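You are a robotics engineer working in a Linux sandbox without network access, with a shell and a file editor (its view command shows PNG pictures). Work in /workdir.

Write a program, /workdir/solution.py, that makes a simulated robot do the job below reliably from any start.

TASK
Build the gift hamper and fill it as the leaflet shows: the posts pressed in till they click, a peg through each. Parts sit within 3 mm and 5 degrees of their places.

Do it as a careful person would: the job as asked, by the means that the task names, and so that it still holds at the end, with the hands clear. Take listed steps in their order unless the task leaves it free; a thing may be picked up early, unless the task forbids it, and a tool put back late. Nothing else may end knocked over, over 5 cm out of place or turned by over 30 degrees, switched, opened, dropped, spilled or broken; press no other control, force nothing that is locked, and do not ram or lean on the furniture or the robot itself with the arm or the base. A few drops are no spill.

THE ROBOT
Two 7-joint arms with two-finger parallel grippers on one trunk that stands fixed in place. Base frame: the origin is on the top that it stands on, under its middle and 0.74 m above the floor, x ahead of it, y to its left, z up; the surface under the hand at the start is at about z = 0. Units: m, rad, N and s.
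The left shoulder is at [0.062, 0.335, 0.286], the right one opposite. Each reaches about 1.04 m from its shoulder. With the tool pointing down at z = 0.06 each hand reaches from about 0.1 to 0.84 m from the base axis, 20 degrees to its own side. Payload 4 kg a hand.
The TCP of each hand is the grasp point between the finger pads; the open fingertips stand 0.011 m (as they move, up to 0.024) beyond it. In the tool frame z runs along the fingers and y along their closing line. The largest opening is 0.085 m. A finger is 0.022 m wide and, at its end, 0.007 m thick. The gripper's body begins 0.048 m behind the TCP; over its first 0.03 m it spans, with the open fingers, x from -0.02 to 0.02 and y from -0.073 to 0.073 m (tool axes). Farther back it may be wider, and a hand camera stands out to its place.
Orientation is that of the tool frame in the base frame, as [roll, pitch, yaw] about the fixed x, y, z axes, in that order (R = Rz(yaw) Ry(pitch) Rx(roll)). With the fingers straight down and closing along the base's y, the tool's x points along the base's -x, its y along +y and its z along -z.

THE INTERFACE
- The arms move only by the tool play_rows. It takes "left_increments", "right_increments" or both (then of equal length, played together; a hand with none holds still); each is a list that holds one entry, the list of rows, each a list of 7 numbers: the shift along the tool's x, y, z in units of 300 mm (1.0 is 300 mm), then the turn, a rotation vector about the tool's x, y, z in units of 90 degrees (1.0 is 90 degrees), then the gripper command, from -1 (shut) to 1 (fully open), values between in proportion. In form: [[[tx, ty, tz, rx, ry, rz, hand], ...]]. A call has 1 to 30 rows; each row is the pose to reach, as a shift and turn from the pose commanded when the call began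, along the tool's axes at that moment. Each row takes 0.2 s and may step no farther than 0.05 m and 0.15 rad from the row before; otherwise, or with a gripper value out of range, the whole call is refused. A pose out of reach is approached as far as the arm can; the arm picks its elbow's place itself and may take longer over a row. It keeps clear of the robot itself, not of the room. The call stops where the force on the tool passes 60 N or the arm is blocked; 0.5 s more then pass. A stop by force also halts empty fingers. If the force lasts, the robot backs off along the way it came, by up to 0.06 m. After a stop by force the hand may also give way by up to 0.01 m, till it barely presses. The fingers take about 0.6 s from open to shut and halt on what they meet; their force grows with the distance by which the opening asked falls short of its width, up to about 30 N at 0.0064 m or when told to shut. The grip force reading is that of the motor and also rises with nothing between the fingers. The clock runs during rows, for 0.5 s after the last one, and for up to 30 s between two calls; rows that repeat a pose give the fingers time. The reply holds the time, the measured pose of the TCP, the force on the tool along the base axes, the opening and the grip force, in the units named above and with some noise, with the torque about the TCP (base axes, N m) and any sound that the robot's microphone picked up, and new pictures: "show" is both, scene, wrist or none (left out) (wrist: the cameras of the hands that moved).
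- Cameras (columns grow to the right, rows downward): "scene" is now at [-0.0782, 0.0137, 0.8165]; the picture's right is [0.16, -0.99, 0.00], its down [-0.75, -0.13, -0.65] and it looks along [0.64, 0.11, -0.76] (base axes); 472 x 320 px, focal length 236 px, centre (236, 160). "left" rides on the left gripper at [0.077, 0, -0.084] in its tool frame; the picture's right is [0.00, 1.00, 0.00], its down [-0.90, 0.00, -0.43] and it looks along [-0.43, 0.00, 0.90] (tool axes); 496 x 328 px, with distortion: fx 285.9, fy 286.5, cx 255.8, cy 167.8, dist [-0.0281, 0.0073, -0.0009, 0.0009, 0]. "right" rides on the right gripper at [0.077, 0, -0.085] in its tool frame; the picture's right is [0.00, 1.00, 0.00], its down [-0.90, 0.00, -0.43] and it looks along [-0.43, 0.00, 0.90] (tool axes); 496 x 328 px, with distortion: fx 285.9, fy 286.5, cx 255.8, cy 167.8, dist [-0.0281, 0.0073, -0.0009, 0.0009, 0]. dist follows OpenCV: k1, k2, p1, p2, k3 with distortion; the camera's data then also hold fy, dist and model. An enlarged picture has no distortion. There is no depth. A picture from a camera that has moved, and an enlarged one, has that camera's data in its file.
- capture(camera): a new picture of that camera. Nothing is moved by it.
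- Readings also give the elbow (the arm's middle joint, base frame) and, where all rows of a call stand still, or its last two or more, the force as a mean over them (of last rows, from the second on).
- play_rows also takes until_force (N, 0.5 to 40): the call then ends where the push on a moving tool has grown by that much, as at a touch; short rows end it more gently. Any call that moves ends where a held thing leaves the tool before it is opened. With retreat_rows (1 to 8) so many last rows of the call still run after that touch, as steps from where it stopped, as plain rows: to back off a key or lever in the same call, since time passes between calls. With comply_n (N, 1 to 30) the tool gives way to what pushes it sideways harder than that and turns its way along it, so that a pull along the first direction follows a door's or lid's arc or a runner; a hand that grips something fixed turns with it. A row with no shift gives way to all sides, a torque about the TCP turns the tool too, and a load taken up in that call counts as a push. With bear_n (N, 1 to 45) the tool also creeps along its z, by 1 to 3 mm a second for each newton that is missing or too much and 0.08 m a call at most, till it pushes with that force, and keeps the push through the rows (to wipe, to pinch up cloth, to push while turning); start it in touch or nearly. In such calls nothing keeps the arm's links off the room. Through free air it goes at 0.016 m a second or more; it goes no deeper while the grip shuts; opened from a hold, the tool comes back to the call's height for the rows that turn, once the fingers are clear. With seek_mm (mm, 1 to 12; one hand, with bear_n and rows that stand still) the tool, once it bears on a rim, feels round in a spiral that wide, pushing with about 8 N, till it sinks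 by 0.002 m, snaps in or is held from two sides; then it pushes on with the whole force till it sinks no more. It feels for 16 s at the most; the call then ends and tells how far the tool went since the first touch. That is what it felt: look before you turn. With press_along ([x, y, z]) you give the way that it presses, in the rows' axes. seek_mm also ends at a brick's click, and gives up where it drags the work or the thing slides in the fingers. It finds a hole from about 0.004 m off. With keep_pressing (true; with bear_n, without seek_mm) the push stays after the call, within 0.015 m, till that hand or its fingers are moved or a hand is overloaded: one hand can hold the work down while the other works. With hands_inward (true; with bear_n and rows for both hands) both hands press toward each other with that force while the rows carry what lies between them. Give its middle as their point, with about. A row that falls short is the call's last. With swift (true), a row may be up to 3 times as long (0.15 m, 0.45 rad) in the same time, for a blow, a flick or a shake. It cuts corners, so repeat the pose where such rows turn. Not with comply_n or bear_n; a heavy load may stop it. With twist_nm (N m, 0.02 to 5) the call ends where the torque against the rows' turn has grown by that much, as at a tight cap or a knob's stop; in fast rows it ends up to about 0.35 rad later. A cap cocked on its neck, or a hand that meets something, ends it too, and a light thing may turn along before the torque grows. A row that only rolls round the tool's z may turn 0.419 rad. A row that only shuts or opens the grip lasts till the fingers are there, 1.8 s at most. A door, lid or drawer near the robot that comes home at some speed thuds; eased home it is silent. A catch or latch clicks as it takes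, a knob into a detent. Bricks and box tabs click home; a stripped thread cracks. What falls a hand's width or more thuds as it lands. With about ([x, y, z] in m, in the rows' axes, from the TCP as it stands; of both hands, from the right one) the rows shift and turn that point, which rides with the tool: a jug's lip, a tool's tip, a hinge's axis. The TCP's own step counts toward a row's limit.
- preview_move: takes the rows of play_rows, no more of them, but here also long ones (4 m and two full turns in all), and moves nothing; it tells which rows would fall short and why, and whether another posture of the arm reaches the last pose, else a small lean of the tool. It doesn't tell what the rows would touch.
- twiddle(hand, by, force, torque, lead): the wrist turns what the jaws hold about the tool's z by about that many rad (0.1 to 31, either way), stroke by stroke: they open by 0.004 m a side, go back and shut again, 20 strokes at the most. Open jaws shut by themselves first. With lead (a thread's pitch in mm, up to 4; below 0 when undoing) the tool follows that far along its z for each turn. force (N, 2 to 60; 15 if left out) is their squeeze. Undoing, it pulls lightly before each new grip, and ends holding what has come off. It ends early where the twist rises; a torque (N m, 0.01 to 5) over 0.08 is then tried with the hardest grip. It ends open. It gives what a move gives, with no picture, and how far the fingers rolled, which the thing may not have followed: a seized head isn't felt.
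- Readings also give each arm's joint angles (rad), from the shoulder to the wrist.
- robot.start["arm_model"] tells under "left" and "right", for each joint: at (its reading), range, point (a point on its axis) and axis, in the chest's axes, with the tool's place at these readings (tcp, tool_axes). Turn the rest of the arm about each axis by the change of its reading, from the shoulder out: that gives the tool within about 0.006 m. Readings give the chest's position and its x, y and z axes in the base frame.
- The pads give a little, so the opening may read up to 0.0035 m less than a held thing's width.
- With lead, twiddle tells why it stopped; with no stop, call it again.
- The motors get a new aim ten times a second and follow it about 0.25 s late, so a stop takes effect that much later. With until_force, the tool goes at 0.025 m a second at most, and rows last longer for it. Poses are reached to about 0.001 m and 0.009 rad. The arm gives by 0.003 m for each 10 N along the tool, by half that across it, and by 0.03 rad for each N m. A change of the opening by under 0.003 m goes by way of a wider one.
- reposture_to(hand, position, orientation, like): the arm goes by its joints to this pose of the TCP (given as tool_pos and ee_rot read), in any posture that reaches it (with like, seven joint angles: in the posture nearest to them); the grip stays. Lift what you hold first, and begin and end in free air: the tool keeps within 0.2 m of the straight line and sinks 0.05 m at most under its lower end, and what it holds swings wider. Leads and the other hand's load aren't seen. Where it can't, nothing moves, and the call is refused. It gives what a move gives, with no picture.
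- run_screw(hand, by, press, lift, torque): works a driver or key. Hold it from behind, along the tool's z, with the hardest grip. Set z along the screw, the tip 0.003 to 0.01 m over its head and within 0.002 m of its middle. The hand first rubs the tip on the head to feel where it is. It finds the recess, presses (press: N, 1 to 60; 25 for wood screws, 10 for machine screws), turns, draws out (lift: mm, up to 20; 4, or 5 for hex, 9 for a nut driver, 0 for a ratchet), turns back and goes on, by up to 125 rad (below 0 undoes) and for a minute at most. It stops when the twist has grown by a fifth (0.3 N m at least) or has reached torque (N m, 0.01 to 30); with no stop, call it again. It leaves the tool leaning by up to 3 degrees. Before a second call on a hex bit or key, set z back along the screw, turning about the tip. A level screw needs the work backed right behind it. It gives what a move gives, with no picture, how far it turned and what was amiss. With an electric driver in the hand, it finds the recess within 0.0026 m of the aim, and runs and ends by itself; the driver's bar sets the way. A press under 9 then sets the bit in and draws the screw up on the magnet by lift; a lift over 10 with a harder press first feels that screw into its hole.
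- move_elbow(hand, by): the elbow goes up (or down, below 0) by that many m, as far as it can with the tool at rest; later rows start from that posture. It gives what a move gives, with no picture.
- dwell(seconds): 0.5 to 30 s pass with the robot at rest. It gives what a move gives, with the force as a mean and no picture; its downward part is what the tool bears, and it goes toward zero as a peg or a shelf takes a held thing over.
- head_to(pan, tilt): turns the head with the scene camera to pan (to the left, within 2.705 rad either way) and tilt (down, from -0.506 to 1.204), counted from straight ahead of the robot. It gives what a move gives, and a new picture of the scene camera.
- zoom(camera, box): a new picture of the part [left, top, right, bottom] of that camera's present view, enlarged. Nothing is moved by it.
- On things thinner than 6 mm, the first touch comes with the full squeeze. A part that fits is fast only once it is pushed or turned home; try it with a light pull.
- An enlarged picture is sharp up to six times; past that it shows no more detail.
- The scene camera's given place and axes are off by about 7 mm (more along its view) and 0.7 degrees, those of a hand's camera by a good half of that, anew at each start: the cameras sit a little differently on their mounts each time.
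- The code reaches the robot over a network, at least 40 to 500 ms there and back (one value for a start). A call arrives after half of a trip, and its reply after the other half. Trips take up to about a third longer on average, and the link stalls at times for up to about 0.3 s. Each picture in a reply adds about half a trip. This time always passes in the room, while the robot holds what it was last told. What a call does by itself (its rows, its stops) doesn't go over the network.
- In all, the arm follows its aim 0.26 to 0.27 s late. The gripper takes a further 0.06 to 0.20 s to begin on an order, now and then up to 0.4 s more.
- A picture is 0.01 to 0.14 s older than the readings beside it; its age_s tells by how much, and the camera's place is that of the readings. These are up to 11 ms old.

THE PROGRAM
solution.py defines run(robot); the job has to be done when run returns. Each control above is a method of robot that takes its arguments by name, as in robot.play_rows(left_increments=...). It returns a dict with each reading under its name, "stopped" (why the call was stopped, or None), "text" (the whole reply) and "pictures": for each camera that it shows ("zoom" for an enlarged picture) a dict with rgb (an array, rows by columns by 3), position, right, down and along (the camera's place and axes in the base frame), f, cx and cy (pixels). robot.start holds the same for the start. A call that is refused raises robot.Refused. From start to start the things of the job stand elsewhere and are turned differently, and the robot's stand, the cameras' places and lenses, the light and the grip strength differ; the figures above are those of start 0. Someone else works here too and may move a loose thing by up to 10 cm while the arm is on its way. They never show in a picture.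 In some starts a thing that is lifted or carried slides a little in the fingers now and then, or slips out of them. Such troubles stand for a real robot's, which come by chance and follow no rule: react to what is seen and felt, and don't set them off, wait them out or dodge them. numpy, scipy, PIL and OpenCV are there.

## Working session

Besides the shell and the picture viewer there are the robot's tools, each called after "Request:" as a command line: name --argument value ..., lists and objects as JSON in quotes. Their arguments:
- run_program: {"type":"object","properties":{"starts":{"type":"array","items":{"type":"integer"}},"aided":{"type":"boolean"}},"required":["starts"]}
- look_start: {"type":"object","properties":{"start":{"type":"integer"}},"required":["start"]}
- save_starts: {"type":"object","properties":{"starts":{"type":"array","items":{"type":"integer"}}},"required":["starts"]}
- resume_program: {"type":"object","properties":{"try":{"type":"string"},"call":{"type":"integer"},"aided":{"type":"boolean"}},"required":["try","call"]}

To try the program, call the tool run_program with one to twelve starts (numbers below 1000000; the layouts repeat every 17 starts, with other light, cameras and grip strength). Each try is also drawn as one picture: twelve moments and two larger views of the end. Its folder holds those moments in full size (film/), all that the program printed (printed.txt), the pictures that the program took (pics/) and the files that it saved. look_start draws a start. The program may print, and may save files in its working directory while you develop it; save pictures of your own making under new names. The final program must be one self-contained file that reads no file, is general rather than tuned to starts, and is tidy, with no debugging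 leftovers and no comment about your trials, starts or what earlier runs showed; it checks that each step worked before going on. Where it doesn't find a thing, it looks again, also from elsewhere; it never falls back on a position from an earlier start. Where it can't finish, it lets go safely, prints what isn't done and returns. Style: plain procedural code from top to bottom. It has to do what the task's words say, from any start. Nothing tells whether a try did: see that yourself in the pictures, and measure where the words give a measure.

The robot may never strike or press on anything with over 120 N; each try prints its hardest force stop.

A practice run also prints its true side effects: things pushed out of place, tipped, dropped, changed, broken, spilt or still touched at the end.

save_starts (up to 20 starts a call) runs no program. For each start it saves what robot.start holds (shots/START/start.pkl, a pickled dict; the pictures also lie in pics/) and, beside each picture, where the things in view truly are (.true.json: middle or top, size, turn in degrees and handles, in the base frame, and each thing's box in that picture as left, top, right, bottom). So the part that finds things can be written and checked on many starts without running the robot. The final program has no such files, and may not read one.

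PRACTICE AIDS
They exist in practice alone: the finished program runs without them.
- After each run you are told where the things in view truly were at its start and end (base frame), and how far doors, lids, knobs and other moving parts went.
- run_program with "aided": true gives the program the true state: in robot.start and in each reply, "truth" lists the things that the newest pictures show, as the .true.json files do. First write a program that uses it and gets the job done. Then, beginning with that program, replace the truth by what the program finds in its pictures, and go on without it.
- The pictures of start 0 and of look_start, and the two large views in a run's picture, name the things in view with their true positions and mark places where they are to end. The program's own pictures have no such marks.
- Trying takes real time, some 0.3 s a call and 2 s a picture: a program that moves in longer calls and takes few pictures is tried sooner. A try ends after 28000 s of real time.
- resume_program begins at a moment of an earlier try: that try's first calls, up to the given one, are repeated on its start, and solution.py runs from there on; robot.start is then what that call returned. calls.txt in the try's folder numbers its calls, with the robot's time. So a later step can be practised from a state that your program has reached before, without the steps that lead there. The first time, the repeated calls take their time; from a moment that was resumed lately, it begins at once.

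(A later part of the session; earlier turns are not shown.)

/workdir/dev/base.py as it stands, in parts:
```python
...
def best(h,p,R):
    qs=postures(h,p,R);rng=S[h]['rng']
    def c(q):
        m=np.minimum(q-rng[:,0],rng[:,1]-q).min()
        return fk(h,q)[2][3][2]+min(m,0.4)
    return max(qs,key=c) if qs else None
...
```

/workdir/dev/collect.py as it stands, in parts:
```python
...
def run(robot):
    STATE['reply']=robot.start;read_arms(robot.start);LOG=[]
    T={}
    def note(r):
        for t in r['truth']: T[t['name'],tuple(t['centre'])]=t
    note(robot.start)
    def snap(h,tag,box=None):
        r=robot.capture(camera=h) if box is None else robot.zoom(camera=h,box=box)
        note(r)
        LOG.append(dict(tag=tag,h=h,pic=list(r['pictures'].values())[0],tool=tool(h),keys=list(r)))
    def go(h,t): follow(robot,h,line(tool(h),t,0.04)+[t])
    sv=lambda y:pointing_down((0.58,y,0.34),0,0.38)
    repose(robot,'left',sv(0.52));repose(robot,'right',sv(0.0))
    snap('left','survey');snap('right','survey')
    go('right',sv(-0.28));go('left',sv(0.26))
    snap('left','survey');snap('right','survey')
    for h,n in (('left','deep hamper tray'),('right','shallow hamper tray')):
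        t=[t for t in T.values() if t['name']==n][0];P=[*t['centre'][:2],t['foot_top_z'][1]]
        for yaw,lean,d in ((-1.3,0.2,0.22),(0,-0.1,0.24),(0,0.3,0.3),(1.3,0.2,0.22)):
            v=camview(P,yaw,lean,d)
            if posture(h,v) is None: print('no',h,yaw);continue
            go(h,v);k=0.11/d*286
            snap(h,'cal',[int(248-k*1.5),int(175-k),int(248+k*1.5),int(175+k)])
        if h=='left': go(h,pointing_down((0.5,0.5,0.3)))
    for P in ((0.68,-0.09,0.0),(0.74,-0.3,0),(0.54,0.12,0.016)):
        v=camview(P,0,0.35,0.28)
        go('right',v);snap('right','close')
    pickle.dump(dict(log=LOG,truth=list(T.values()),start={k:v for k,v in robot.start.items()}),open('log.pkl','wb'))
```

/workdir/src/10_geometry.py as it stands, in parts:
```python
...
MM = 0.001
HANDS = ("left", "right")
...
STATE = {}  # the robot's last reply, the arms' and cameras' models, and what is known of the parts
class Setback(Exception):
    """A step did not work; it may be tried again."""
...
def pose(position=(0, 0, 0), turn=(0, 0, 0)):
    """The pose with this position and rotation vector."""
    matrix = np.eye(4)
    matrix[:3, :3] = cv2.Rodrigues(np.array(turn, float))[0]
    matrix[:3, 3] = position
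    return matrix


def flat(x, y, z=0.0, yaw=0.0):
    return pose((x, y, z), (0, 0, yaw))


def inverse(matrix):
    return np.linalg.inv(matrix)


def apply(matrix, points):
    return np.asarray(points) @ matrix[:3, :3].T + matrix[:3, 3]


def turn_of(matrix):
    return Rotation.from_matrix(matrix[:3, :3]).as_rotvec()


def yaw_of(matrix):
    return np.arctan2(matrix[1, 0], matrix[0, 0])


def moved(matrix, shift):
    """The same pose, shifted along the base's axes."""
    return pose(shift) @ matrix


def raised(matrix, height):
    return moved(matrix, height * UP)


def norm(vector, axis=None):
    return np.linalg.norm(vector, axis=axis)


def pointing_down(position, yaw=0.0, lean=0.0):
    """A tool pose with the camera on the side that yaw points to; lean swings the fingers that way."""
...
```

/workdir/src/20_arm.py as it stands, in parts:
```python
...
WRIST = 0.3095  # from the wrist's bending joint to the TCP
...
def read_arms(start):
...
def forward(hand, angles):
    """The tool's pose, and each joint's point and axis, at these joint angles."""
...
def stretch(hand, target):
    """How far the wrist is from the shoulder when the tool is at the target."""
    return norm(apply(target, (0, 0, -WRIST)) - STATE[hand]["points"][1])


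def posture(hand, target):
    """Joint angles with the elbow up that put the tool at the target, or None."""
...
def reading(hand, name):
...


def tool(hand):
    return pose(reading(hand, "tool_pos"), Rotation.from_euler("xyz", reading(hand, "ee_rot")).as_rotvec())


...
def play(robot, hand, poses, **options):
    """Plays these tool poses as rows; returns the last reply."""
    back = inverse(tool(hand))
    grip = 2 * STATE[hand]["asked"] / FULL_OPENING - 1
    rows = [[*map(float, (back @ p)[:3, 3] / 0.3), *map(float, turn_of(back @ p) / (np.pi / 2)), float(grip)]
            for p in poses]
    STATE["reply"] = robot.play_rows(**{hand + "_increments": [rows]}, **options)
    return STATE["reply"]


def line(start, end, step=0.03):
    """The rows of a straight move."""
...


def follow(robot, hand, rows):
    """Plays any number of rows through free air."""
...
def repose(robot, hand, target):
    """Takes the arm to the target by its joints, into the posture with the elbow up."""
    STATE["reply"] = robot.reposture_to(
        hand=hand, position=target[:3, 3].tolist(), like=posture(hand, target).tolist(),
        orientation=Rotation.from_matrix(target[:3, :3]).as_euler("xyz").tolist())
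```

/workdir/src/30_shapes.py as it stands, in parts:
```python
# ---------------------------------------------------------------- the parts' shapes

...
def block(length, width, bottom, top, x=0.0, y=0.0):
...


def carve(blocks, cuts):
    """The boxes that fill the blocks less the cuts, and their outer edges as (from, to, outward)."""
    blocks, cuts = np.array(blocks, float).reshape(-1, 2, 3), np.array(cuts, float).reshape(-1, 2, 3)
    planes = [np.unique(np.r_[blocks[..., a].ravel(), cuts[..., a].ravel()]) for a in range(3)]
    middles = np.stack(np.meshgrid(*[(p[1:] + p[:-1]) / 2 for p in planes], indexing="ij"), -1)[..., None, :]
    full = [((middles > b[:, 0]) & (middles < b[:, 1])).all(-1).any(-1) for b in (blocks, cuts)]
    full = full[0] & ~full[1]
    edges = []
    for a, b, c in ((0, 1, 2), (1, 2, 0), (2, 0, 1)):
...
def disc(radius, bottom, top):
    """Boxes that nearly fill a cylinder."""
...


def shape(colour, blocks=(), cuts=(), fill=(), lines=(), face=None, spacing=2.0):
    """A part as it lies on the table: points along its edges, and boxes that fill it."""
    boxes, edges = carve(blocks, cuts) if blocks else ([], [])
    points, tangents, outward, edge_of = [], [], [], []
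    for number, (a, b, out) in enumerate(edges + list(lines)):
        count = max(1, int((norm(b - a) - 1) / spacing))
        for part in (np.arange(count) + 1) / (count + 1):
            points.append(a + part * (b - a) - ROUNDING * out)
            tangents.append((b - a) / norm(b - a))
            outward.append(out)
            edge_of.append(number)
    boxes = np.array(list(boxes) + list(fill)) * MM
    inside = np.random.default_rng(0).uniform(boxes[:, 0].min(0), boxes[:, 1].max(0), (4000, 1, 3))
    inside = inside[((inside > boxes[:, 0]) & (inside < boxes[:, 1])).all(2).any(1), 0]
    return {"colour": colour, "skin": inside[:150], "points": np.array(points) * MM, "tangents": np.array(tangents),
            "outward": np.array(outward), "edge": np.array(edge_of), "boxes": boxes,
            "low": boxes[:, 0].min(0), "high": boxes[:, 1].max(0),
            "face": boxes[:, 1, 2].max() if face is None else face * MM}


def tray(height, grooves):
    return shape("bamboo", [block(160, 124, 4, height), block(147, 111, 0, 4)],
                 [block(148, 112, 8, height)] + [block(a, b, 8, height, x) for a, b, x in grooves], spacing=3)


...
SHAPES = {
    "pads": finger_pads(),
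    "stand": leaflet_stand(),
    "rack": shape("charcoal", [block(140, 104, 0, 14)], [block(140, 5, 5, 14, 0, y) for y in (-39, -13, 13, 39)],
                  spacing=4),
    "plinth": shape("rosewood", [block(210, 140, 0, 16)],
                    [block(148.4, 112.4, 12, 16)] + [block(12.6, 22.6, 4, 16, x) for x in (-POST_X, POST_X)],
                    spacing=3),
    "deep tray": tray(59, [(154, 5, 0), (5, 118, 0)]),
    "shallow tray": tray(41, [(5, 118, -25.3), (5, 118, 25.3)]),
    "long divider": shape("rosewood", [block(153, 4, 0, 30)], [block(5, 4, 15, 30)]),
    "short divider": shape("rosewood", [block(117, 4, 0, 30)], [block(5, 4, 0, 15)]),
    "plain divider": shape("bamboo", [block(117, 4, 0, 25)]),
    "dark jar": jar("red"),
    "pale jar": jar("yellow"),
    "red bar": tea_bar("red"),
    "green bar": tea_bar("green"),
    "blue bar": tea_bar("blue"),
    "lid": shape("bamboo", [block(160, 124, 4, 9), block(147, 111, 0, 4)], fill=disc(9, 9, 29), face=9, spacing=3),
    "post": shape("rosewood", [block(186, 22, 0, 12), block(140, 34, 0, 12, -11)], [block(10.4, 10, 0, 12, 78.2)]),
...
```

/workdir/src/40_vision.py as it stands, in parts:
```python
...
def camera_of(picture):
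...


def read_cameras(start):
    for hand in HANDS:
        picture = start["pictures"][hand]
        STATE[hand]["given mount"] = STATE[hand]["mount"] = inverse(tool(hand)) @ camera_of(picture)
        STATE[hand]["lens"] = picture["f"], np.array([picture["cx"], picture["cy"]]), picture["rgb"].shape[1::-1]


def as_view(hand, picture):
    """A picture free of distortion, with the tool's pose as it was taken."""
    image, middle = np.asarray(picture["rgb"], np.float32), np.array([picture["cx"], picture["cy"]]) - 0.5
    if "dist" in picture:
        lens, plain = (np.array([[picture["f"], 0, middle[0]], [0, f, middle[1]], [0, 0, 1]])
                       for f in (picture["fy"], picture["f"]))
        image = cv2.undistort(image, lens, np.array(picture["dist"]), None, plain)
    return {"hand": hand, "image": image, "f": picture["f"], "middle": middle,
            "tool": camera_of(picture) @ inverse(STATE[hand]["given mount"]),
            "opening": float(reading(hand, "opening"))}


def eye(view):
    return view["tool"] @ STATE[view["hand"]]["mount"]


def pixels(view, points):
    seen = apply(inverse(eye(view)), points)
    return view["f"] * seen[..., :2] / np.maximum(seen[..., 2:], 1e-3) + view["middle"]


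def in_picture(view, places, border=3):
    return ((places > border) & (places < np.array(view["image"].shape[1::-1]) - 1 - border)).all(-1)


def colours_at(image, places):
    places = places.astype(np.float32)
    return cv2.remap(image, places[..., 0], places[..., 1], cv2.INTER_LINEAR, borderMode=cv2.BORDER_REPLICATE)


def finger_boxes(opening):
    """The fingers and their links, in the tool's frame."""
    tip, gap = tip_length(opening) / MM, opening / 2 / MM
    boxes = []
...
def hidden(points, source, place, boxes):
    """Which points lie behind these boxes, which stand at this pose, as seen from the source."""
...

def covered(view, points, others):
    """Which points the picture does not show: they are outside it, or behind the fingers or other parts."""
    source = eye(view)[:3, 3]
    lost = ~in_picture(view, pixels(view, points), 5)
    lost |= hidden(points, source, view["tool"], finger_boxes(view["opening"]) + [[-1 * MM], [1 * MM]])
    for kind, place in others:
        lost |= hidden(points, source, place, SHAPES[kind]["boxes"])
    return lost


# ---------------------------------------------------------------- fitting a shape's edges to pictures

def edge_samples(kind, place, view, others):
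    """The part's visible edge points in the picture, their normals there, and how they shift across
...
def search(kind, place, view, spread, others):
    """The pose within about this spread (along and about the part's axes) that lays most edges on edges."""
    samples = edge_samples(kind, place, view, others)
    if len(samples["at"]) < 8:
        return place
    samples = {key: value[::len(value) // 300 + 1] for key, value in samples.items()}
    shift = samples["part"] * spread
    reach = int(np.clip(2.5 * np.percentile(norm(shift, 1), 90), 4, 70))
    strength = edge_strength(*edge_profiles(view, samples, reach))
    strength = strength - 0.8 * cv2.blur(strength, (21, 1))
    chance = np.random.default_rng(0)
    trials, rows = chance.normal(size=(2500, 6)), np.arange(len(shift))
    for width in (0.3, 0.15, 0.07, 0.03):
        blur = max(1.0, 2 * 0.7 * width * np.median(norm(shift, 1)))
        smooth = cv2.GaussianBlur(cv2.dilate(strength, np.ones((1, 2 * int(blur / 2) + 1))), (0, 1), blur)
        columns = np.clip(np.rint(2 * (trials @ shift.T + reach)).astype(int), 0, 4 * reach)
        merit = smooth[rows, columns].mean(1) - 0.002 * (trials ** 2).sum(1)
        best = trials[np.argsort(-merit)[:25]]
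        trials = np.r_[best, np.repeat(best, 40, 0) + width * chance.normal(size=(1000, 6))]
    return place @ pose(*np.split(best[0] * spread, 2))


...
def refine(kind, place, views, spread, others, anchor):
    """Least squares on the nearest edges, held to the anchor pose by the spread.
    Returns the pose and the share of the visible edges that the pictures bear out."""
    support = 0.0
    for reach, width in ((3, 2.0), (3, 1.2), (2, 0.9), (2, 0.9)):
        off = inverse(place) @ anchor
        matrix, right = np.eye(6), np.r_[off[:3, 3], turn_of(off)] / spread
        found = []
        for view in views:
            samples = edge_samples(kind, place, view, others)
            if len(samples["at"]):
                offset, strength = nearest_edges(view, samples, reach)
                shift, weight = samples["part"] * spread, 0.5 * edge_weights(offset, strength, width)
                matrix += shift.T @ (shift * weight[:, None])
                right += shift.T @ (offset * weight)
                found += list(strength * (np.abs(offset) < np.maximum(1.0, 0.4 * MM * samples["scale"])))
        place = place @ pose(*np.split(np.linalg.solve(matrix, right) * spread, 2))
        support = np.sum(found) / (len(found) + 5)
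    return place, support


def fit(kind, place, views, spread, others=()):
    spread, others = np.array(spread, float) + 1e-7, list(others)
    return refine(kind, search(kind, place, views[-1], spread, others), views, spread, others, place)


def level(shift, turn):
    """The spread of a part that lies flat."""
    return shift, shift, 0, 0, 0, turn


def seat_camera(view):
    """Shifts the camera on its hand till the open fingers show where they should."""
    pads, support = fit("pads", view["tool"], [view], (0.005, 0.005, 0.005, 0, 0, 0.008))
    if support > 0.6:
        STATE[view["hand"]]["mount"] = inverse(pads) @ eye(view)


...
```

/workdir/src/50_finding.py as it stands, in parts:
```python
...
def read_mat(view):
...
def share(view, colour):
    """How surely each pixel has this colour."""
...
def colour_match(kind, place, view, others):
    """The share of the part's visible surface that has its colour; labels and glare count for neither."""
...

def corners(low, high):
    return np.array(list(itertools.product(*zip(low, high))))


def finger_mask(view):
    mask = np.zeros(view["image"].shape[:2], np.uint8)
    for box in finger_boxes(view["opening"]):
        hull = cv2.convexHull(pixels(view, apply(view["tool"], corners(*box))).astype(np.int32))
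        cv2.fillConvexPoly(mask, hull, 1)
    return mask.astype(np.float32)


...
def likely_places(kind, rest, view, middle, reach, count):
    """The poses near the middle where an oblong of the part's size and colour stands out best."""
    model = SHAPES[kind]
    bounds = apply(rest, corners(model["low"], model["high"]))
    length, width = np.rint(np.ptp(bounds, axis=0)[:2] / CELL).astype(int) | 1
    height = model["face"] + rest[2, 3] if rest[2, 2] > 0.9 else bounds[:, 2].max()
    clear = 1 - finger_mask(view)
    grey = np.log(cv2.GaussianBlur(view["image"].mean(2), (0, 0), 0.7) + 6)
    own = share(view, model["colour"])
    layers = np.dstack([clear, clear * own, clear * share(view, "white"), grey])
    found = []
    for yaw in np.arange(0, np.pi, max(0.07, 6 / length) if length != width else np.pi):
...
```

View /workdir/pics/a.png

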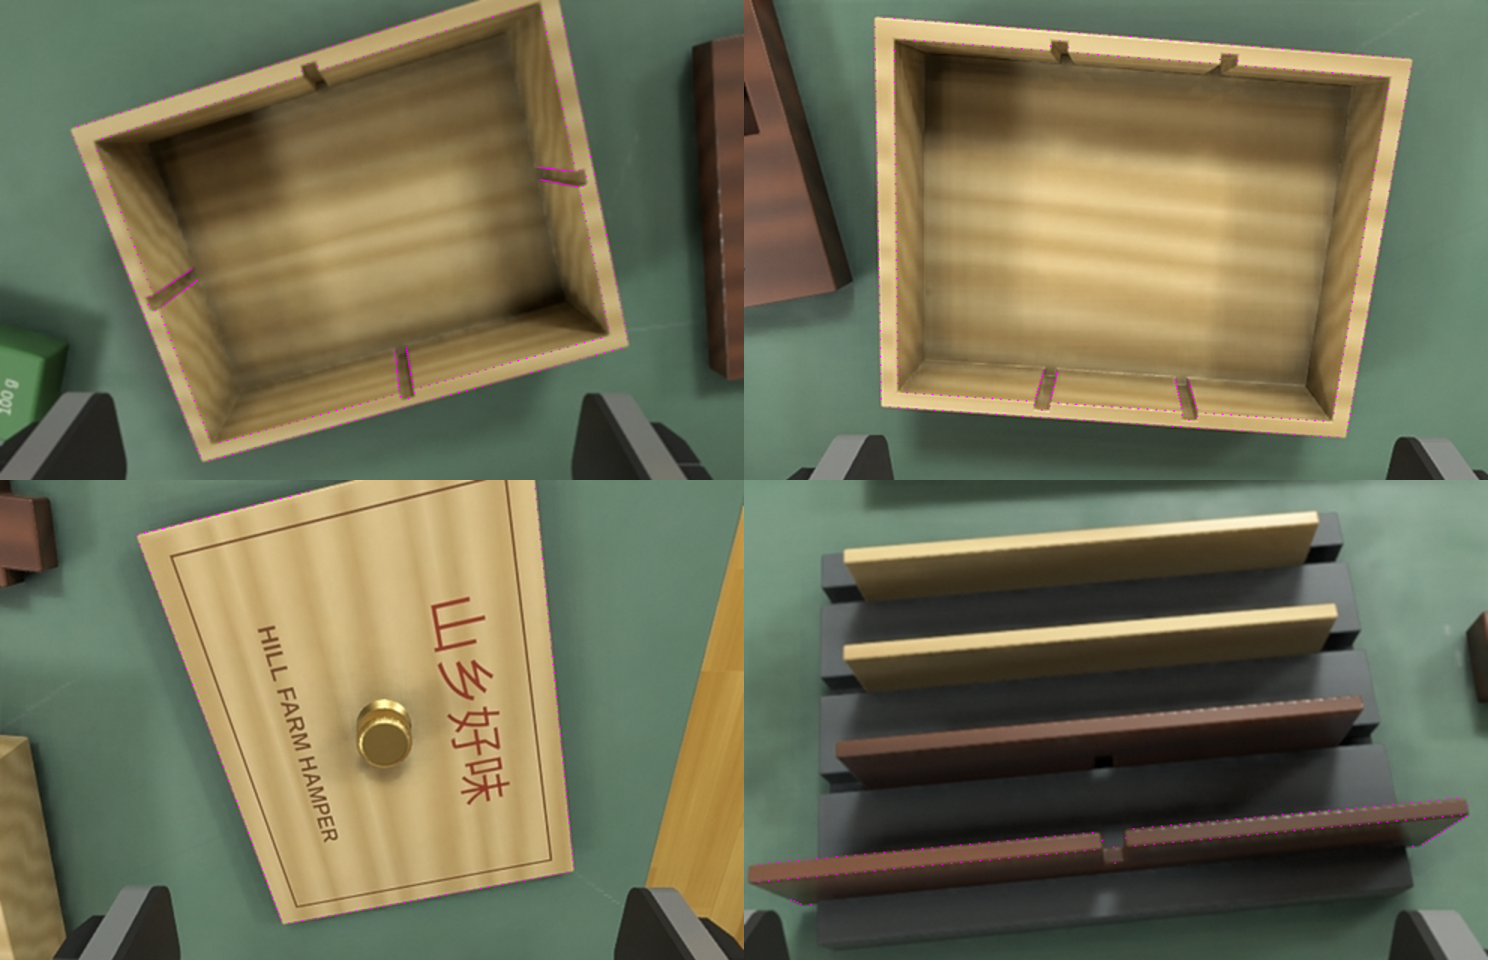

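```bash
cd /workdir && python3 - <<'E'
p='/workdir/src/30_shapes.py';s=open(p).read()
s=s.replace("[block(160, 124, 4, height), block(147, 111, 0, 4)]","[block(160, 124, 5, height), block(147, 111, 0, 5)]")
s=s.replace("[block(148, 112, 8, height)] + [block(a, b, 8, height, x)","[block(148, 112, 10, height)] + [block(a, b, 10, height, x)")
s=s.replace("block(148.4, 112.4, 12, 16)","block(148.4, 112.4, 11, 16)")
s=s.replace('''shape("bamboo", [block(160, 124, 4, 9), block(147, 111, 0, 4)], fill=disc(9, 9, 29), face=9, spacing=3)''','''shape("bamboo", [block(160, 124, 5, 11.5), block(147, 111, 0, 5)], fill=disc(9, 11.5, 28.5), face=11.5,
                 spacing=3)''')
s=s.replace('''"low": boxes[:, 0].min(0), "high": boxes[:, 1].max(0),''','''"corners": corners(boxes[:, 0].min(0), boxes[:, 1].max(0)),''')
s=s.replace('''def carve(''','''def corners(low, high):
    return np.array(list(itertools.product(*zip(low, high))))


def carve(''')
open(p,'w').write(s)

p='/workdir/src/40_vision.py';s=open(p).read()
i=s.index('def read_cameras');j=s.index('def eye(')
s=s[:i]+'''def read_cameras(start):
    STATE["scene"] = {"given mount": np.eye(4), "mount": np.eye(4)}
    for hand in HANDS:
        picture = start["pictures"][hand]
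        STATE[hand]["given mount"] = STATE[hand]["mount"] = inverse(tool(hand)) @ camera_of(picture)
        STATE[hand]["whole view"] = as_view(hand, picture)


def as_view(camera, picture):
    """A picture with the tool's pose as it was taken."""
    return {"camera": camera, "image": np.asarray(picture["rgb"], np.float32), "f": picture["f"],
            "middle": np.array([picture["cx"], picture["cy"]]) - 0.5, "blockers": [],
            "tool": camera_of(picture) @ inverse(STATE[camera]["given mount"])}


def blockers(hand, place):
    """The fingers and what they hold, which hide a part of the hand's picture."""
    found = [(place, finger_boxes(reading(hand, "opening")) + [[-1 * MM], [1 * MM]])]
    if STATE[hand]["held"]:
        found.append((place @ STATE[hand]["in hand"], SHAPES[STATE[hand]["held"]["kind"]]["boxes"]))
    return found


def look(robot, hand, *things):
    """A picture of the hand's camera, enlarged as far as it still shows these things, if any are named."""
    whole = {**STATE[hand]["whole view"], "tool": tool(hand)}
    size = np.array(whole["image"].shape[1::-1])
    low, high = np.zeros(2), size
    if things:
        places = pixels(whole, np.concatenate([apply(place, SHAPES[kind]["corners"]) for kind, place in things]))
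        low, high = np.clip(places.min(0) - 35, 0, size), np.clip(places.max(0) + 35, 0, size)
        span = size * np.clip(((high - low) / size).max(), 0.35, 1)
        low = np.clip((low + high - span) / 2, 0, size - span)
        high = low + span
    view = as_view(hand, robot.zoom(camera=hand, box=[int(v) for v in (*low, *high)])["pictures"]["zoom"])
    view["blockers"] = blockers(hand, view["tool"])
    STATE[hand]["tool"] = view["tool"]
    return view


'''+s[j:]
s=s.replace('view["hand"]','view["camera"]')
i=s.index('def covered');j=s.index('# ------',i)
s=s[:i]+'''def covered(view, points, others):
    """Which points the picture does not show: they are outside it, or behind the fingers or other things."""
    source, middle = eye(view)[:3, 3], points.mean(0)
    way, size = (source - middle) / norm(source - middle), norm(points - middle, 1).max()
    lost = ~in_picture(view, pixels(view, points), 5)
    for place, boxes in view["blockers"] + [(place, SHAPES[kind]["boxes"]) for kind, place in others]:
        if norm(np.cross(place[:3, 3] - middle, way)) < size + norm(np.abs(boxes).max((0, 1))) and not lost.all():
            lost[~lost] = hidden(points[~lost], source, place, boxes)
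    return lost


'''+s[j:]
s=s.replace('shift = samples["part"] * spread\n','shift = samples["part"] @ spread\n')
s=s.replace('return place @ pose(*np.split(best[0] * spread, 2))','return place @ pose(*np.split(spread @ best[0], 2))')
s=s.replace('matrix, right = np.eye(6), np.r_[off[:3, 3], turn_of(off)] / spread','matrix, right = np.eye(6), np.linalg.solve(spread, np.r_[off[:3, 3], turn_of(off)])')
s=s.replace('shift, weight = samples["part"] * spread, 0.5','shift, weight = samples["part"] @ spread, 0.5')
s=s.replace('place = place @ pose(*np.split(np.linalg.solve(matrix, right) * spread, 2))','place = place @ pose(*np.split(spread @ np.linalg.solve(matrix, right), 2))')
i=s.index('def fit(kind');j=s.index('def level(')
s=s[:i]+'''def fit(kind, place, views, spread, others=(), frame=None):
    """Fits the part to the views. The spread is along and about the axes of the frame; without one, along
    and about the base's axes at the part."""
    into = inverse(place) @ (pose(place[:3, 3]) if frame is None else frame)
    turn = into[:3, :3]
    spread = np.block([[turn, np.cross(into[:3, 3], turn.T).T], [np.zeros((3, 3)), turn]]) * np.maximum(spread, 1e-5)
    return refine(kind, search(kind, place, views[0], spread, list(others)), views, spread, list(others), place)


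'''+s[j:]
s=s.replace('(0.005, 0.005, 0.005, 0, 0, 0.008))','(0.005, 0.005, 0.005, 0, 0, 0.008), frame=view["tool"])')
open(p,'w').write(s)

p='/workdir/src/50_finding.py';s=open(p).read()
s=s.replace('view["hand"]','view["camera"]')
i=s.index('def corners');j=s.index('def finger_mask')
s=s[:i]+s[j:]
s=s.replace('''    for box in finger_boxes(view["opening"]):
        hull = cv2.convexHull(pixels(view, apply(view["tool"], corners(*box))).astype(np.int32))
        cv2.fillConvexPoly(mask, hull, 1)
''','''    for place, boxes in view["blockers"]:
        for box in boxes:
            cv2.fillConvexPoly(mask, cv2.convexHull(pixels(view, apply(place, corners(*box))).astype(np.int32)), 1)
''')
s=s.replace('corners(model["low"], model["high"])','model["corners"]')
open(p,'w').write(s)

p='/workdir/src/20_arm.py';s=open(p).read()
s=s.replace('''def tool(hand):
    return pose(reading(hand, "tool_pos"), Rotation.from_euler("xyz", reading(hand, "ee_rot")).as_rotvec())
''','''def take_reply(reply):
    STATE["reply"] = reply
    for hand in HANDS:
        turn = Rotation.from_euler("xyz", reading(hand, "ee_rot")).as_rotvec()
        STATE[hand]["tool"] = pose(reading(hand, "tool_pos"), turn)
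    return reply


def tool(hand):
    return STATE[hand]["tool"]
''')
s=s.replace('''    STATE["reply"] = robot.play_rows(**{hand + "_increments": [rows]}, **options)
    return STATE["reply"]
''','''    return take_reply(robot.play_rows(**{hand + "_increments": [rows]}, **options))
''')
s=s.replace('''    STATE["reply"] = robot.reposture_to(
        hand=hand, position=target[:3, 3].tolist(), like=posture(hand, target).tolist(),
        orientation=Rotation.from_matrix(target[:3, :3]).as_euler("xyz").tolist())
''','''    take_reply(robot.reposture_to(hand=hand, position=target[:3, 3].tolist(), like=posture(hand, target).tolist(),
                                  orientation=Rotation.from_matrix(target[:3, :3]).as_euler("xyz").tolist()))


def set_opening(robot, hand, opening):
    if opening != STATE[hand]["asked"]:
        STATE[hand]["asked"] = opening
        play(robot, hand, [tool(hand)])
''')
open(p,'w').write(s)
E
cat > src/55_detect.py <<'E'


def visible(kind, place, view, others=()):
    """The share of the part that the picture shows."""
    return 1 - covered(view, apply(place, SHAPES[kind]["skin"]), list(others)).mean()


def stands_out(kind, place, view):
    """The share of the table just round the part that has another colour than the part."""
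    bounds = apply(place, SHAPES[kind]["corners"]) - place[:3, 3]
    angles = np.linspace(0, 2 * np.pi, 60, endpoint=False)
    hull = cv2.convexHull(bounds[:, :2].astype(np.float32))[:, 0]
    rim = np.concatenate([np.linspace(a, b, 8) + 0.005 * (b - a)[::-1] * (1, -1) / (norm(b - a) + 1e-9)
                          for a, b in zip(hull, np.roll(hull, -1, 0))])
    points = np.c_[rim + place[:2, 3], np.zeros(len(rim))]
    places = pixels(view, points[~covered(view, points, [(kind, place)])])[None]
    return 1 - colours_at(share(view, SHAPES[kind]["colour"]), places).mean() if places.size else 1.0


def judge(kind, place, views, others):
    """Fits the part to each view that shows it; returns the best pose and the mean merit."""
    fits = []
    for view in views:
        weight = visible(kind, place, view, others)
        if weight > 0.5:
            seen, support = fit(kind, place, [view], level(0.003, 0.03), others)
            merit = support * colour_match(kind, seen, view, others) * stands_out(kind, seen, view) ** 0.5
            fits.append((merit, weight ** 3, seen))
    if not fits:
        return place, 0.0
    merits, weights, places = zip(*fits)
    return places[np.argmax(np.multiply(merits, weights))], np.average(merits, weights=weights)


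def overlap(first, second):
    return gap(first[1], SHAPES[first[0]]["boxes"], second[1], SHAPES[second[0]]["boxes"]) < -0.004


def apart(first, second):
    return norm(first[:3, 3] - second[:3, 3]), norm(turn_of(inverse(first) @ second))


def candidates(kind, views, count, known):
    """Places on the table where such a part may lie, each with its merit."""
    found = []
    for view, rest in itertools.product(views, [np.eye(4)]):
        source, along = eye(view)[:3, 3], eye(view)[:3, 2]
        for place in likely_places(kind, rest, view, (source - along * source[2] / along[2])[:2], 0.75 * source[2], count):
            if not any(overlap((kind, place), other) for other in known):
                turns = (0, np.pi) if kind == "post" else (0,)
                place, support = max((fit(kind, place @ flat(0, 0, 0, turn), [view], level(0.005, 0.06), known)
                                      for turn in turns), key=lambda result: result[1])
                if (support * colour_match(kind, place, view, known) > 0.25
                        and all(apart(place, other)[0] > 0.004 for _, other, _ in found)):
                    found.append((kind, *judge(kind, place, views, known)))
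    return found


def rack_candidates(kind, rack, views):
    """Such a divider in each of the rack's slots, with its merit."""
    found = []
    for slot in (-39, -13, 13, 39):
        place, merits = rack @ flat(0, slot * MM, 5 * MM), []
        for view in views:
            if visible(kind, place, view) > 0.8:
                seen, support = fit(kind, place, [view], (0.003, 0.0015, 0, 0, 0, 0.015), [("rack", rack)], place)
                merits.append((support * colour_match(kind, seen, view, [("rack", rack)]), seen))
        if merits:
            found.append((kind, max(merits, key=lambda m: m[0])[1], np.mean([m[0] for m in merits])))
    return found


def assign(found, least):
    """Gives the best candidates that do not overlap known things to the parts that are missing."""
    for kind, place, merit in sorted(found, key=lambda candidate: -candidate[2]):
        missing = [part for part in STATE["parts"] if part["kind"] == kind and part["pose"] is None]
        if missing and merit > least and not any(
                overlap((kind, place), other) or apart(place, other[1])[0] < 0.004 for other in scenery()):
            missing[0]["pose"] = place


def detect(views):
    """Looks for all missing parts in these views."""
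    missing = [part["kind"] for part in STATE["parts"] if part["pose"] is None]
    assign([found for kind in sorted(set(missing)) if "divider" not in kind
            for found in candidates(kind, views, 2 + missing.count(kind), scenery())], 0.25)
    for _, rack in scenery(kind="rack"):
        assign([found for kind in sorted(set(missing)) if "divider" in kind
                for found in rack_candidates(kind, rack, views)], 0.25)


def find_stands(view):
    """The leaflets stand before the arms' shoulders, the left one facing the robot, the right one the parts."""
    for middle in (flat(0.13, 0.35), flat(0.38, -0.16, 0, np.pi)):
        fits = [fit("stand", middle @ flat(x, y, 0, yaw), [view], (0.015, 0.015, 0.004, 0.008, 0.008, 0.05))
                for x in (-0.04, 0, 0.04) for y in (-0.04, 0, 0.04) for yaw in (-0.15, 0, 0.15)]
        place = max(fits, key=lambda result: result[1])[0]
        STATE["parts"].append({"kind": "stand", "pose": flat(*place[:2, 3], 0, yaw_of(place)), "built": False})
E
cat > src/60_clear.py <<'E'


# ---------------------------------------------------------------- keeping clear

def scenery(*without, kind=None):
    """The kinds and poses of the things whose place is known, but for these and for what is in a hand."""
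    without += tuple(STATE[hand]["held"] for hand in HANDS)
    return [(part["kind"], part["pose"]) for part in STATE["parts"] if part["pose"] is not None
            and kind in (None, part["kind"]) and not any(part is other for other in without)]


def tool_boxes(opening):
    body = [block(46, 150, -78, -48), block(180, 130, -160, -75, 24), block(104, 104, -360, -160)]
    return np.r_[finger_boxes(opening), np.array(body) * MM]


def gap(place, boxes, other_place, other_boxes):
    """Two sets of boxes are at least this far apart; it is below zero where they overlap."""
    relative = inverse(other_place) @ place
    own = relative[:3, :3].T
    axes = np.r_[np.eye(3), own, np.cross(np.eye(3)[:, None], own[None]).reshape(9, 3)]
    lengths = norm(axes, 1)
    axes = (axes[lengths > 0.05] / lengths[lengths > 0.05, None]).T
    distances = np.abs((apply(relative, boxes.mean(1)) @ axes)[:, None] - other_boxes.mean(1) @ axes)
    distances -= (np.ptp(boxes, axis=1) @ np.abs(own @ axes))[:, None] / 2 + np.ptp(other_boxes, axis=1) @ np.abs(axes) / 2
    return distances.max(2).min()


def lowest(place, boxes):
    return (apply(place, boxes.mean(1))[:, 2] - np.ptp(boxes, axis=1) @ np.abs(place[2, :3]) / 2).min()


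def clearance(place, boxes, obstacles):
    """The least gap between these boxes and the obstacles, up to 0.05 m."""
    middles, sizes, least = apply(place, boxes.mean(1)), norm(np.ptp(boxes, axis=1), 1) / 2, 0.05
    for kind, other in obstacles:
        near = norm(middles - other[:3, 3], 1) < sizes + norm(SHAPES[kind]["corners"], 1).max() + least
        if near.any():
            least = min(least, gap(place, boxes[near], other, SHAPES[kind]["boxes"]))
    return least


def reachable(hand, target):
    """The joint angles for this pose, if there are any with which the arm's links pass the stands."""
    angles = posture(hand, target)
    if angles is None:
        return None
    shoulder, elbow, wrist = forward(hand, angles)[1][[1, 3, 5]]
    points = np.r_[np.linspace(shoulder, elbow, 22), np.linspace(elbow, wrist, 12)]
    boxes = SHAPES["stand"]["boxes"]
    for _, stand in scenery(kind="stand"):
        local = apply(inverse(stand), points)[:, None]
        if norm(np.maximum(0, np.maximum(boxes[:, 0] - local, local - boxes[:, 1])), 2).min() < 0.05:
            return None
    return angles


def room(hand, target):
    """The least gap of the hand and its load to anything, and their height over the table."""
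    bodies = [(target, tool_boxes(reading(hand, "opening")))] + blockers(hand, target)[1:]
    return min(clearance(*body, scenery()) for body in bodies), min(lowest(*body) for body in bodies)


def lifted(hand, place, height):
    """The pose raised to at least this height, and drawn toward the shoulder as far as the reach needs."""
    if height > place[2, 3]:
        place = raised(place, height - place[2, 3])
    for _ in range(20):
        if reachable(hand, place) is not None or stretch(hand, place) < 0.6:
            break
        inward = (STATE[hand]["points"][1] - apply(place, (0, 0, -WRIST))) * (1, 1, 0)
        place = moved(place, 0.006 * inward / norm(inward))
    return place


def swing(hand, start, end):
    """The rows of a move in which each joint turns evenly, or None."""
    first, last = posture(hand, start), posture(hand, end)
    if first is None or last is None:
        return None
    trial = [forward(hand, angles)[0] for angles in np.linspace(first, last, 9)]
    steps = np.array([apart(a, b) for a, b in zip(trial, trial[1:])]) / (0.035, 0.11)
    return [forward(hand, angles)[0] for angles in np.linspace(first, last, int(8 * steps.max()) + 2)[1:-1]] + [end]


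def route(hand, target):
    """Rows that take the tool to the target over all that is in the way, or None."""
    now = tool(hand)
    for height in np.arange(min(now[2, 3], target[2, 3]), 0.46, 0.025):
        start, end = lifted(hand, now, height), lifted(hand, target, height)
        across = swing(hand, start, end)
        if across is not None and all(np.all(np.array(room(hand, row)) > (0.018, 0.068)) for row in [start] + across):
            down = line(end, target)
            if all(room(hand, row)[0] > 0 for row in down):
                return line(now, start) + across + down
    return None


def travel(robot, hand, target):
    """Takes the tool to a pose in free air, with the other arm out of the way."""
    other = HANDS[1 - HANDS.index(hand)]
    if STATE["working"] == other:
        STATE["working"] = None
        travel(robot, other, PARKED[other])
    STATE["working"] = hand
    rows = route(hand, target)
    if rows is None:
        raise Setback("no free way was found")
    follow(robot, hand, rows + [target])


PARKED = {"left": pointing_down((0.5, 0.6, 0.34), 0, 0.2), "right": pointing_down((0.5, -0.45, 0.34), 0, 0.2)}
E
cat > dev/off.py <<'E'
import pickle,glob,sys,time
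for f in sorted(glob.glob('/workdir/src/*.py')): exec(compile(open(f).read(),f,'exec'))
np.set_printoptions(suppress=True,linewidth=200)
NAMES={'hamper plinth':'plinth','deep hamper tray':'deep tray','shallow hamper tray':'shallow tray','long notched divider':'long divider','short notched divider':'short divider','plain divider':'plain divider','small dark honey jar':'dark jar','small pale honey jar':'pale jar','red tea bar':'red bar','green tea bar':'green bar','blue tea bar':'blue bar','hamper lid':'lid','bamboo peg':'peg','hamper handle rail':'rail'}
def truepose(t):
    k=NAMES.get(t['name'],t['name'])
    return k,flat(t['centre'][0],t['centre'][1],t['foot_top_z'][0],np.radians(t['yaw']+(90 if 'bar' in k else 0)))
def oldview(h,pic):
    v=as_view(h,pic)
    if 'dist' in pic:
        lens,plain=(np.array([[pic["f"],0,v['middle'][0]],[0,f,v['middle'][1]],[0,0,1]]) for f in (pic["fy"],pic["f"]))
        v['image']=cv2.undistort(v['image'],lens,np.array(pic["dist"]),None,plain)
    v['blockers']=blockers(h,v['tool']);return v
def load(s,run='010'):
    D=pickle.load(open(f'/workdir/runs/{run}_start{s}/log.pkl','rb'))
    read_arms(D['start']);take_reply(D['start']);read_cameras(D['start']);STATE['start']=D['start']
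    for l in D['log']: l['view']=oldview(l['h'],l['pic'])
    return D['log'],[truepose(t) for t in D['truth']]
def overlay(view,parts,k=2,others=(),col=(255,0,255)):
    im=cv2.resize(np.clip(view['image'],0,255).astype(np.uint8)[...,::-1],None,fx=k,fy=k,interpolation=cv2.INTER_CUBIC)
    for i,(kind,p) in enumerate(parts):
        s=edge_samples(kind,p,view,list(others)+[q for j,q in enumerate(parts) if j!=i])
        for u in s['at']: cv2.circle(im,tuple(np.rint(((u+0.5)*k-0.5)*16).astype(int).tolist()),8,col,-1,cv2.LINE_AA,4)
    return im
E
cat > dev/t5.py <<'E'
exec(open('dev/off.py').read())
KINDS=['plinth','deep tray','shallow tray','lid','rack','dark jar','pale jar','dark jar','pale jar','red bar','green bar','blue bar','post','post','rail','peg','peg','long divider','short divider','plain divider','plain divider']
_assign=assign
def assign(found,least):
    _assign(found,least)
    taken=[(k,m) for k,p,m in found if any(q['pose'] is p for q in STATE['parts'])]
    print('  weakest',[(k,round(float(m),2)) for k,m in sorted(taken,key=lambda t:t[1])[:4]],'best false',[(k,round(float(m),2)) for k,p,m in sorted(found,key=lambda t:-t[2]) if not any(q['pose'] is not None and q['kind']==k and apart(p,q['pose'])[0]<.01 for q in STATE['parts'])][:4])
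OUT={}
for s in map(int,sys.argv[1:]):
    L,T=load(s);V=[l['view'] for l in L[:4]];t0=time.time();print('start',s)
    STATE['parts']=[dict(kind=k,pose=None,built=False) for k in KINDS]
    for v in V[:2]: read_mat(v);seat_camera(v)
    detect(V)
    for p in STATE['parts']:
        if p['pose'] is None: print('  MISSING',p['kind']);continue
        d=[norm((p['pose']-q)[:2,3]) for k,q in T if k==p['kind']]
        if d and min(d)>.005: print('  off',p['kind'],p['pose'][:2,3].round(3),round(min(d),3))
    find_stands(as_view('scene',STATE['start']['pictures']['scene']))
    print('  time',round(time.time()-t0))
    pickle.dump(STATE,open(f'dev/state{s}.pkl','wb'))
E
export OMP_NUM_THREADS=1 OPENBLAS_NUM_THREADS=1; (python3 dev/t5.py 0 1 2 4 7 > /tmp/o1 2>&1 & python3 dev/t5.py 8 9 11 13 14 > /tmp/o2 2>&1; wait); cat /tmp/o1 /tmp/o2
```

```text
start 0
  weakest [('rack', 0.29), ('green bar', 0.5), ('peg', 0.61), ('post', 0.62)] best false [('lid', 0.59), ('lid', 0.59), ('lid', 0.54), ('post', 0.52)]
  weakest [('long divider', 0.41), ('plain divider', 0.65), ('plain divider', 0.7), ('short divider', 0.84)] best false [('long divider', 0.8), ('short divider', 0.73), ('short divider', 0.22), ('short divider', 0.2)]
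  off peg [ 0.766 -0.242] 0.068
  off long divider [0.681 0.092] 0.027
  off short divider [0.655 0.091] 0.025
  time 25
start 1
  weakest [('rack', 0.34), ('dark jar', 0.52), ('green bar', 0.57), ('blue bar', 0.6)] best false [('lid', 0.64), ('lid', 0.58), ('lid', 0.52), ('rail', 0.49)]
  weakest [('long divider', 0.43), ('plain divider', 0.72), ('short divider', 0.76), ('plain divider', 0.79)] best false [('long divider', 0.73), ('short divider', 0.69), ('short divider', 0.13), ('short divider', 0.13)]
  off peg [ 0.782 -0.263] 0.055
  off long divider [0.683 0.114] 0.028
  off short divider [0.657 0.119] 0.025
  time 24
start 2
  weakest [('rack', 0.42), ('green bar', 0.59), ('peg', 0.61), ('blue bar', 0.68)] best false [('lid', 0.67), ('lid', 0.64), ('lid', 0.63), ('lid', 0.57)]
  weakest [('plain divider', 0.66), ('short divider', 0.68), ('long divider', 0.69), ('plain divider', 0.73)] best false [('short divider', 0.63), ('long divider', 0.39), ('short divider', 0.17), ('short divider', 0.15)]
  off plinth [0.563 0.119] 0.006
  off lid [ 0.586 -0.299] 0.006
  off dark jar [0.444 0.077] 0.005
  off dark jar [0.687 0.299] 0.007
  off rail [ 0.787 -0.054] 0.007
  off peg [ 0.713 -0.357] 0.006
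  off peg [ 0.757 -0.254] 0.008
  off long divider [0.684 0.156] 0.006
  off short divider [0.685 0.16 ] 0.029
  off plain divider [0.762 0.16 ] 0.006
  off plain divider [0.736 0.159] 0.006
  time 23
start 4
  weakest [('rack', 0.38), ('dark jar', 0.53), ('pale jar', 0.61), ('peg', 0.65)] best false [('lid', 0.59), ('lid', 0.55), ('lid', 0.53), ('shallow tray', 0.5)]
  weakest [('short divider', 0.41), ('long divider', 0.7), ('plain divider', 0.72), ('plain divider', 0.76)] best false [('short divider', 0.46), ('long divider', 0.25), ('short divider', 0.16), ('short divider', 0.14)]
  time 22
start 7
  weakest [('rack', 0.37), ('green bar', 0.59), ('peg', 0.68), ('post', 0.69)] best false [('lid', 0.6), ('post', 0.57), ('post', 0.55), ('shallow tray', 0.53)]
  weakest [('long divider', 0.47), ('plain divider', 0.75), ('plain divider', 0.77), ('short divider', 0.81)] best false [('long divider', 0.78), ('short divider', 0.76), ('short divider', 0.15), ('short divider', 0.14)]
  off peg [ 0.784 -0.366] 0.085
  off long divider [0.665 0.153] 0.026
  off short divider [0.639 0.157] 0.027
  time 25
start 8
  weakest [('rack', 0.34), ('green bar', 0.53), ('peg', 0.7), ('red bar', 0.71)] best false [('lid', 0.68), ('lid', 0.63), ('post', 0.57), ('post', 0.56)]
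  weakest [('short divider', 0.37), ('plain divider', 0.37), ('plain divider', 0.47), ('long divider', 0.73)] best false [('short divider', 0.38), ('long divider', 0.21), ('short divider', 0.19), ('short divider', 0.13)]
  off dark jar [0.675 0.266] 0.005
  off red bar [0.622 0.607] 0.005
  off green bar [0.478 0.571] 0.006
  off peg [ 0.696 -0.239] 0.085
  off plain divider [0.739 0.107] 0.005
  time 25
start 9
  weakest [('rack', 0.39), ('dark jar', 0.41), ('peg', 0.53), ('green bar', 0.58)] best false [('lid', 0.67), ('lid', 0.56), ('post', 0.55), ('lid', 0.54)]
  weakest [('short divider', 0.4), ('long divider', 0.45), ('plain divider', 0.46), ('plain divider', 0.77)] best false [('short divider', 0.44), ('long divider', 0.23), ('short divider', 0.15), ('short divider', 0.14)]
  off pale jar [0.643 0.344] 0.006
  off green bar [0.409 0.622] 0.006
  off peg [ 0.708 -0.306] 0.088
  off peg [0.503 0.48 ] 0.881
  off long divider [0.702 0.133] 0.005
  off short divider [0.728 0.13 ] 0.005
  off plain divider [0.78  0.127] 0.006
  off plain divider [0.754 0.129] 0.005
  time 24
start 11
  weakest [('rack', 0.4), ('green bar', 0.59), ('red bar', 0.62), ('pale jar', 0.65)] best false [('lid', 0.78), ('post', 0.55), ('post', 0.53), ('lid', 0.53)]
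  weakest [('short divider', 0.65), ('plain divider', 0.66), ('long divider', 0.69), ('plain divider', 0.69)] best false [('short divider', 0.69), ('long divider', 0.38), ('short divider', 0.19), ('short divider', 0.18)]
  off peg [ 0.759 -0.366] 0.065
  time 23
start 13
  weakest [('rack', 0.38), ('peg', 0.43), ('peg', 0.46), ('green bar', 0.54)] best false [('lid', 0.65), ('shallow tray', 0.63), ('lid', 0.58), ('post', 0.57)]
  weakest [('short divider', 0.69), ('plain divider', 0.69), ('plain divider', 0.74), ('long divider', 0.74)] best false [('short divider', 0.74), ('long divider', 0.41), ('short divider', 0.19), ('long divider', 0.12)]
  off peg [ 0.749 -0.301] 0.006
  time 24
start 14
  weakest [('rack', 0.39), ('peg', 0.56), ('green bar', 0.62), ('peg', 0.7)] best false [('shallow tray', 0.64), ('lid', 0.62), ('shallow tray', 0.59), ('lid', 0.55)]
  weakest [('plain divider', 0.39), ('long divider', 0.43), ('short divider', 0.46), ('plain divider', 0.46)] best false [('short divider', 0.46), ('long divider', 0.27), ('short divider', 0.16), ('short divider', 0.14)]
  off shallow tray [ 0.501 -0.065] 0.006
  off lid [ 0.545 -0.303] 0.005
  off dark jar [0.804 0.283] 0.008
  off rail [ 0.799 -0.09 ] 0.005
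  off peg [ 0.719 -0.363] 0.037
  off peg [ 0.701 -0.322] 0.008
  off short divider [0.654 0.101] 0.027
  time 25
```

```bash
cd /workdir && python3 - <<'E'
exec(open('dev/off.py').read())
L,T=load(9);STATE.update(pickle.load(open('dev/state9.pkl','rb')))
P=[q for q in scenery() if q[0]!='stand']
o=[overlay(l['view'],P,1) for l in L[:4]]
cv2.imwrite('pics/a.png',np.vstack([np.hstack([o[0],o[2]]),np.hstack([o[1],o[3]])]))
E
```

```text
(no output)
```

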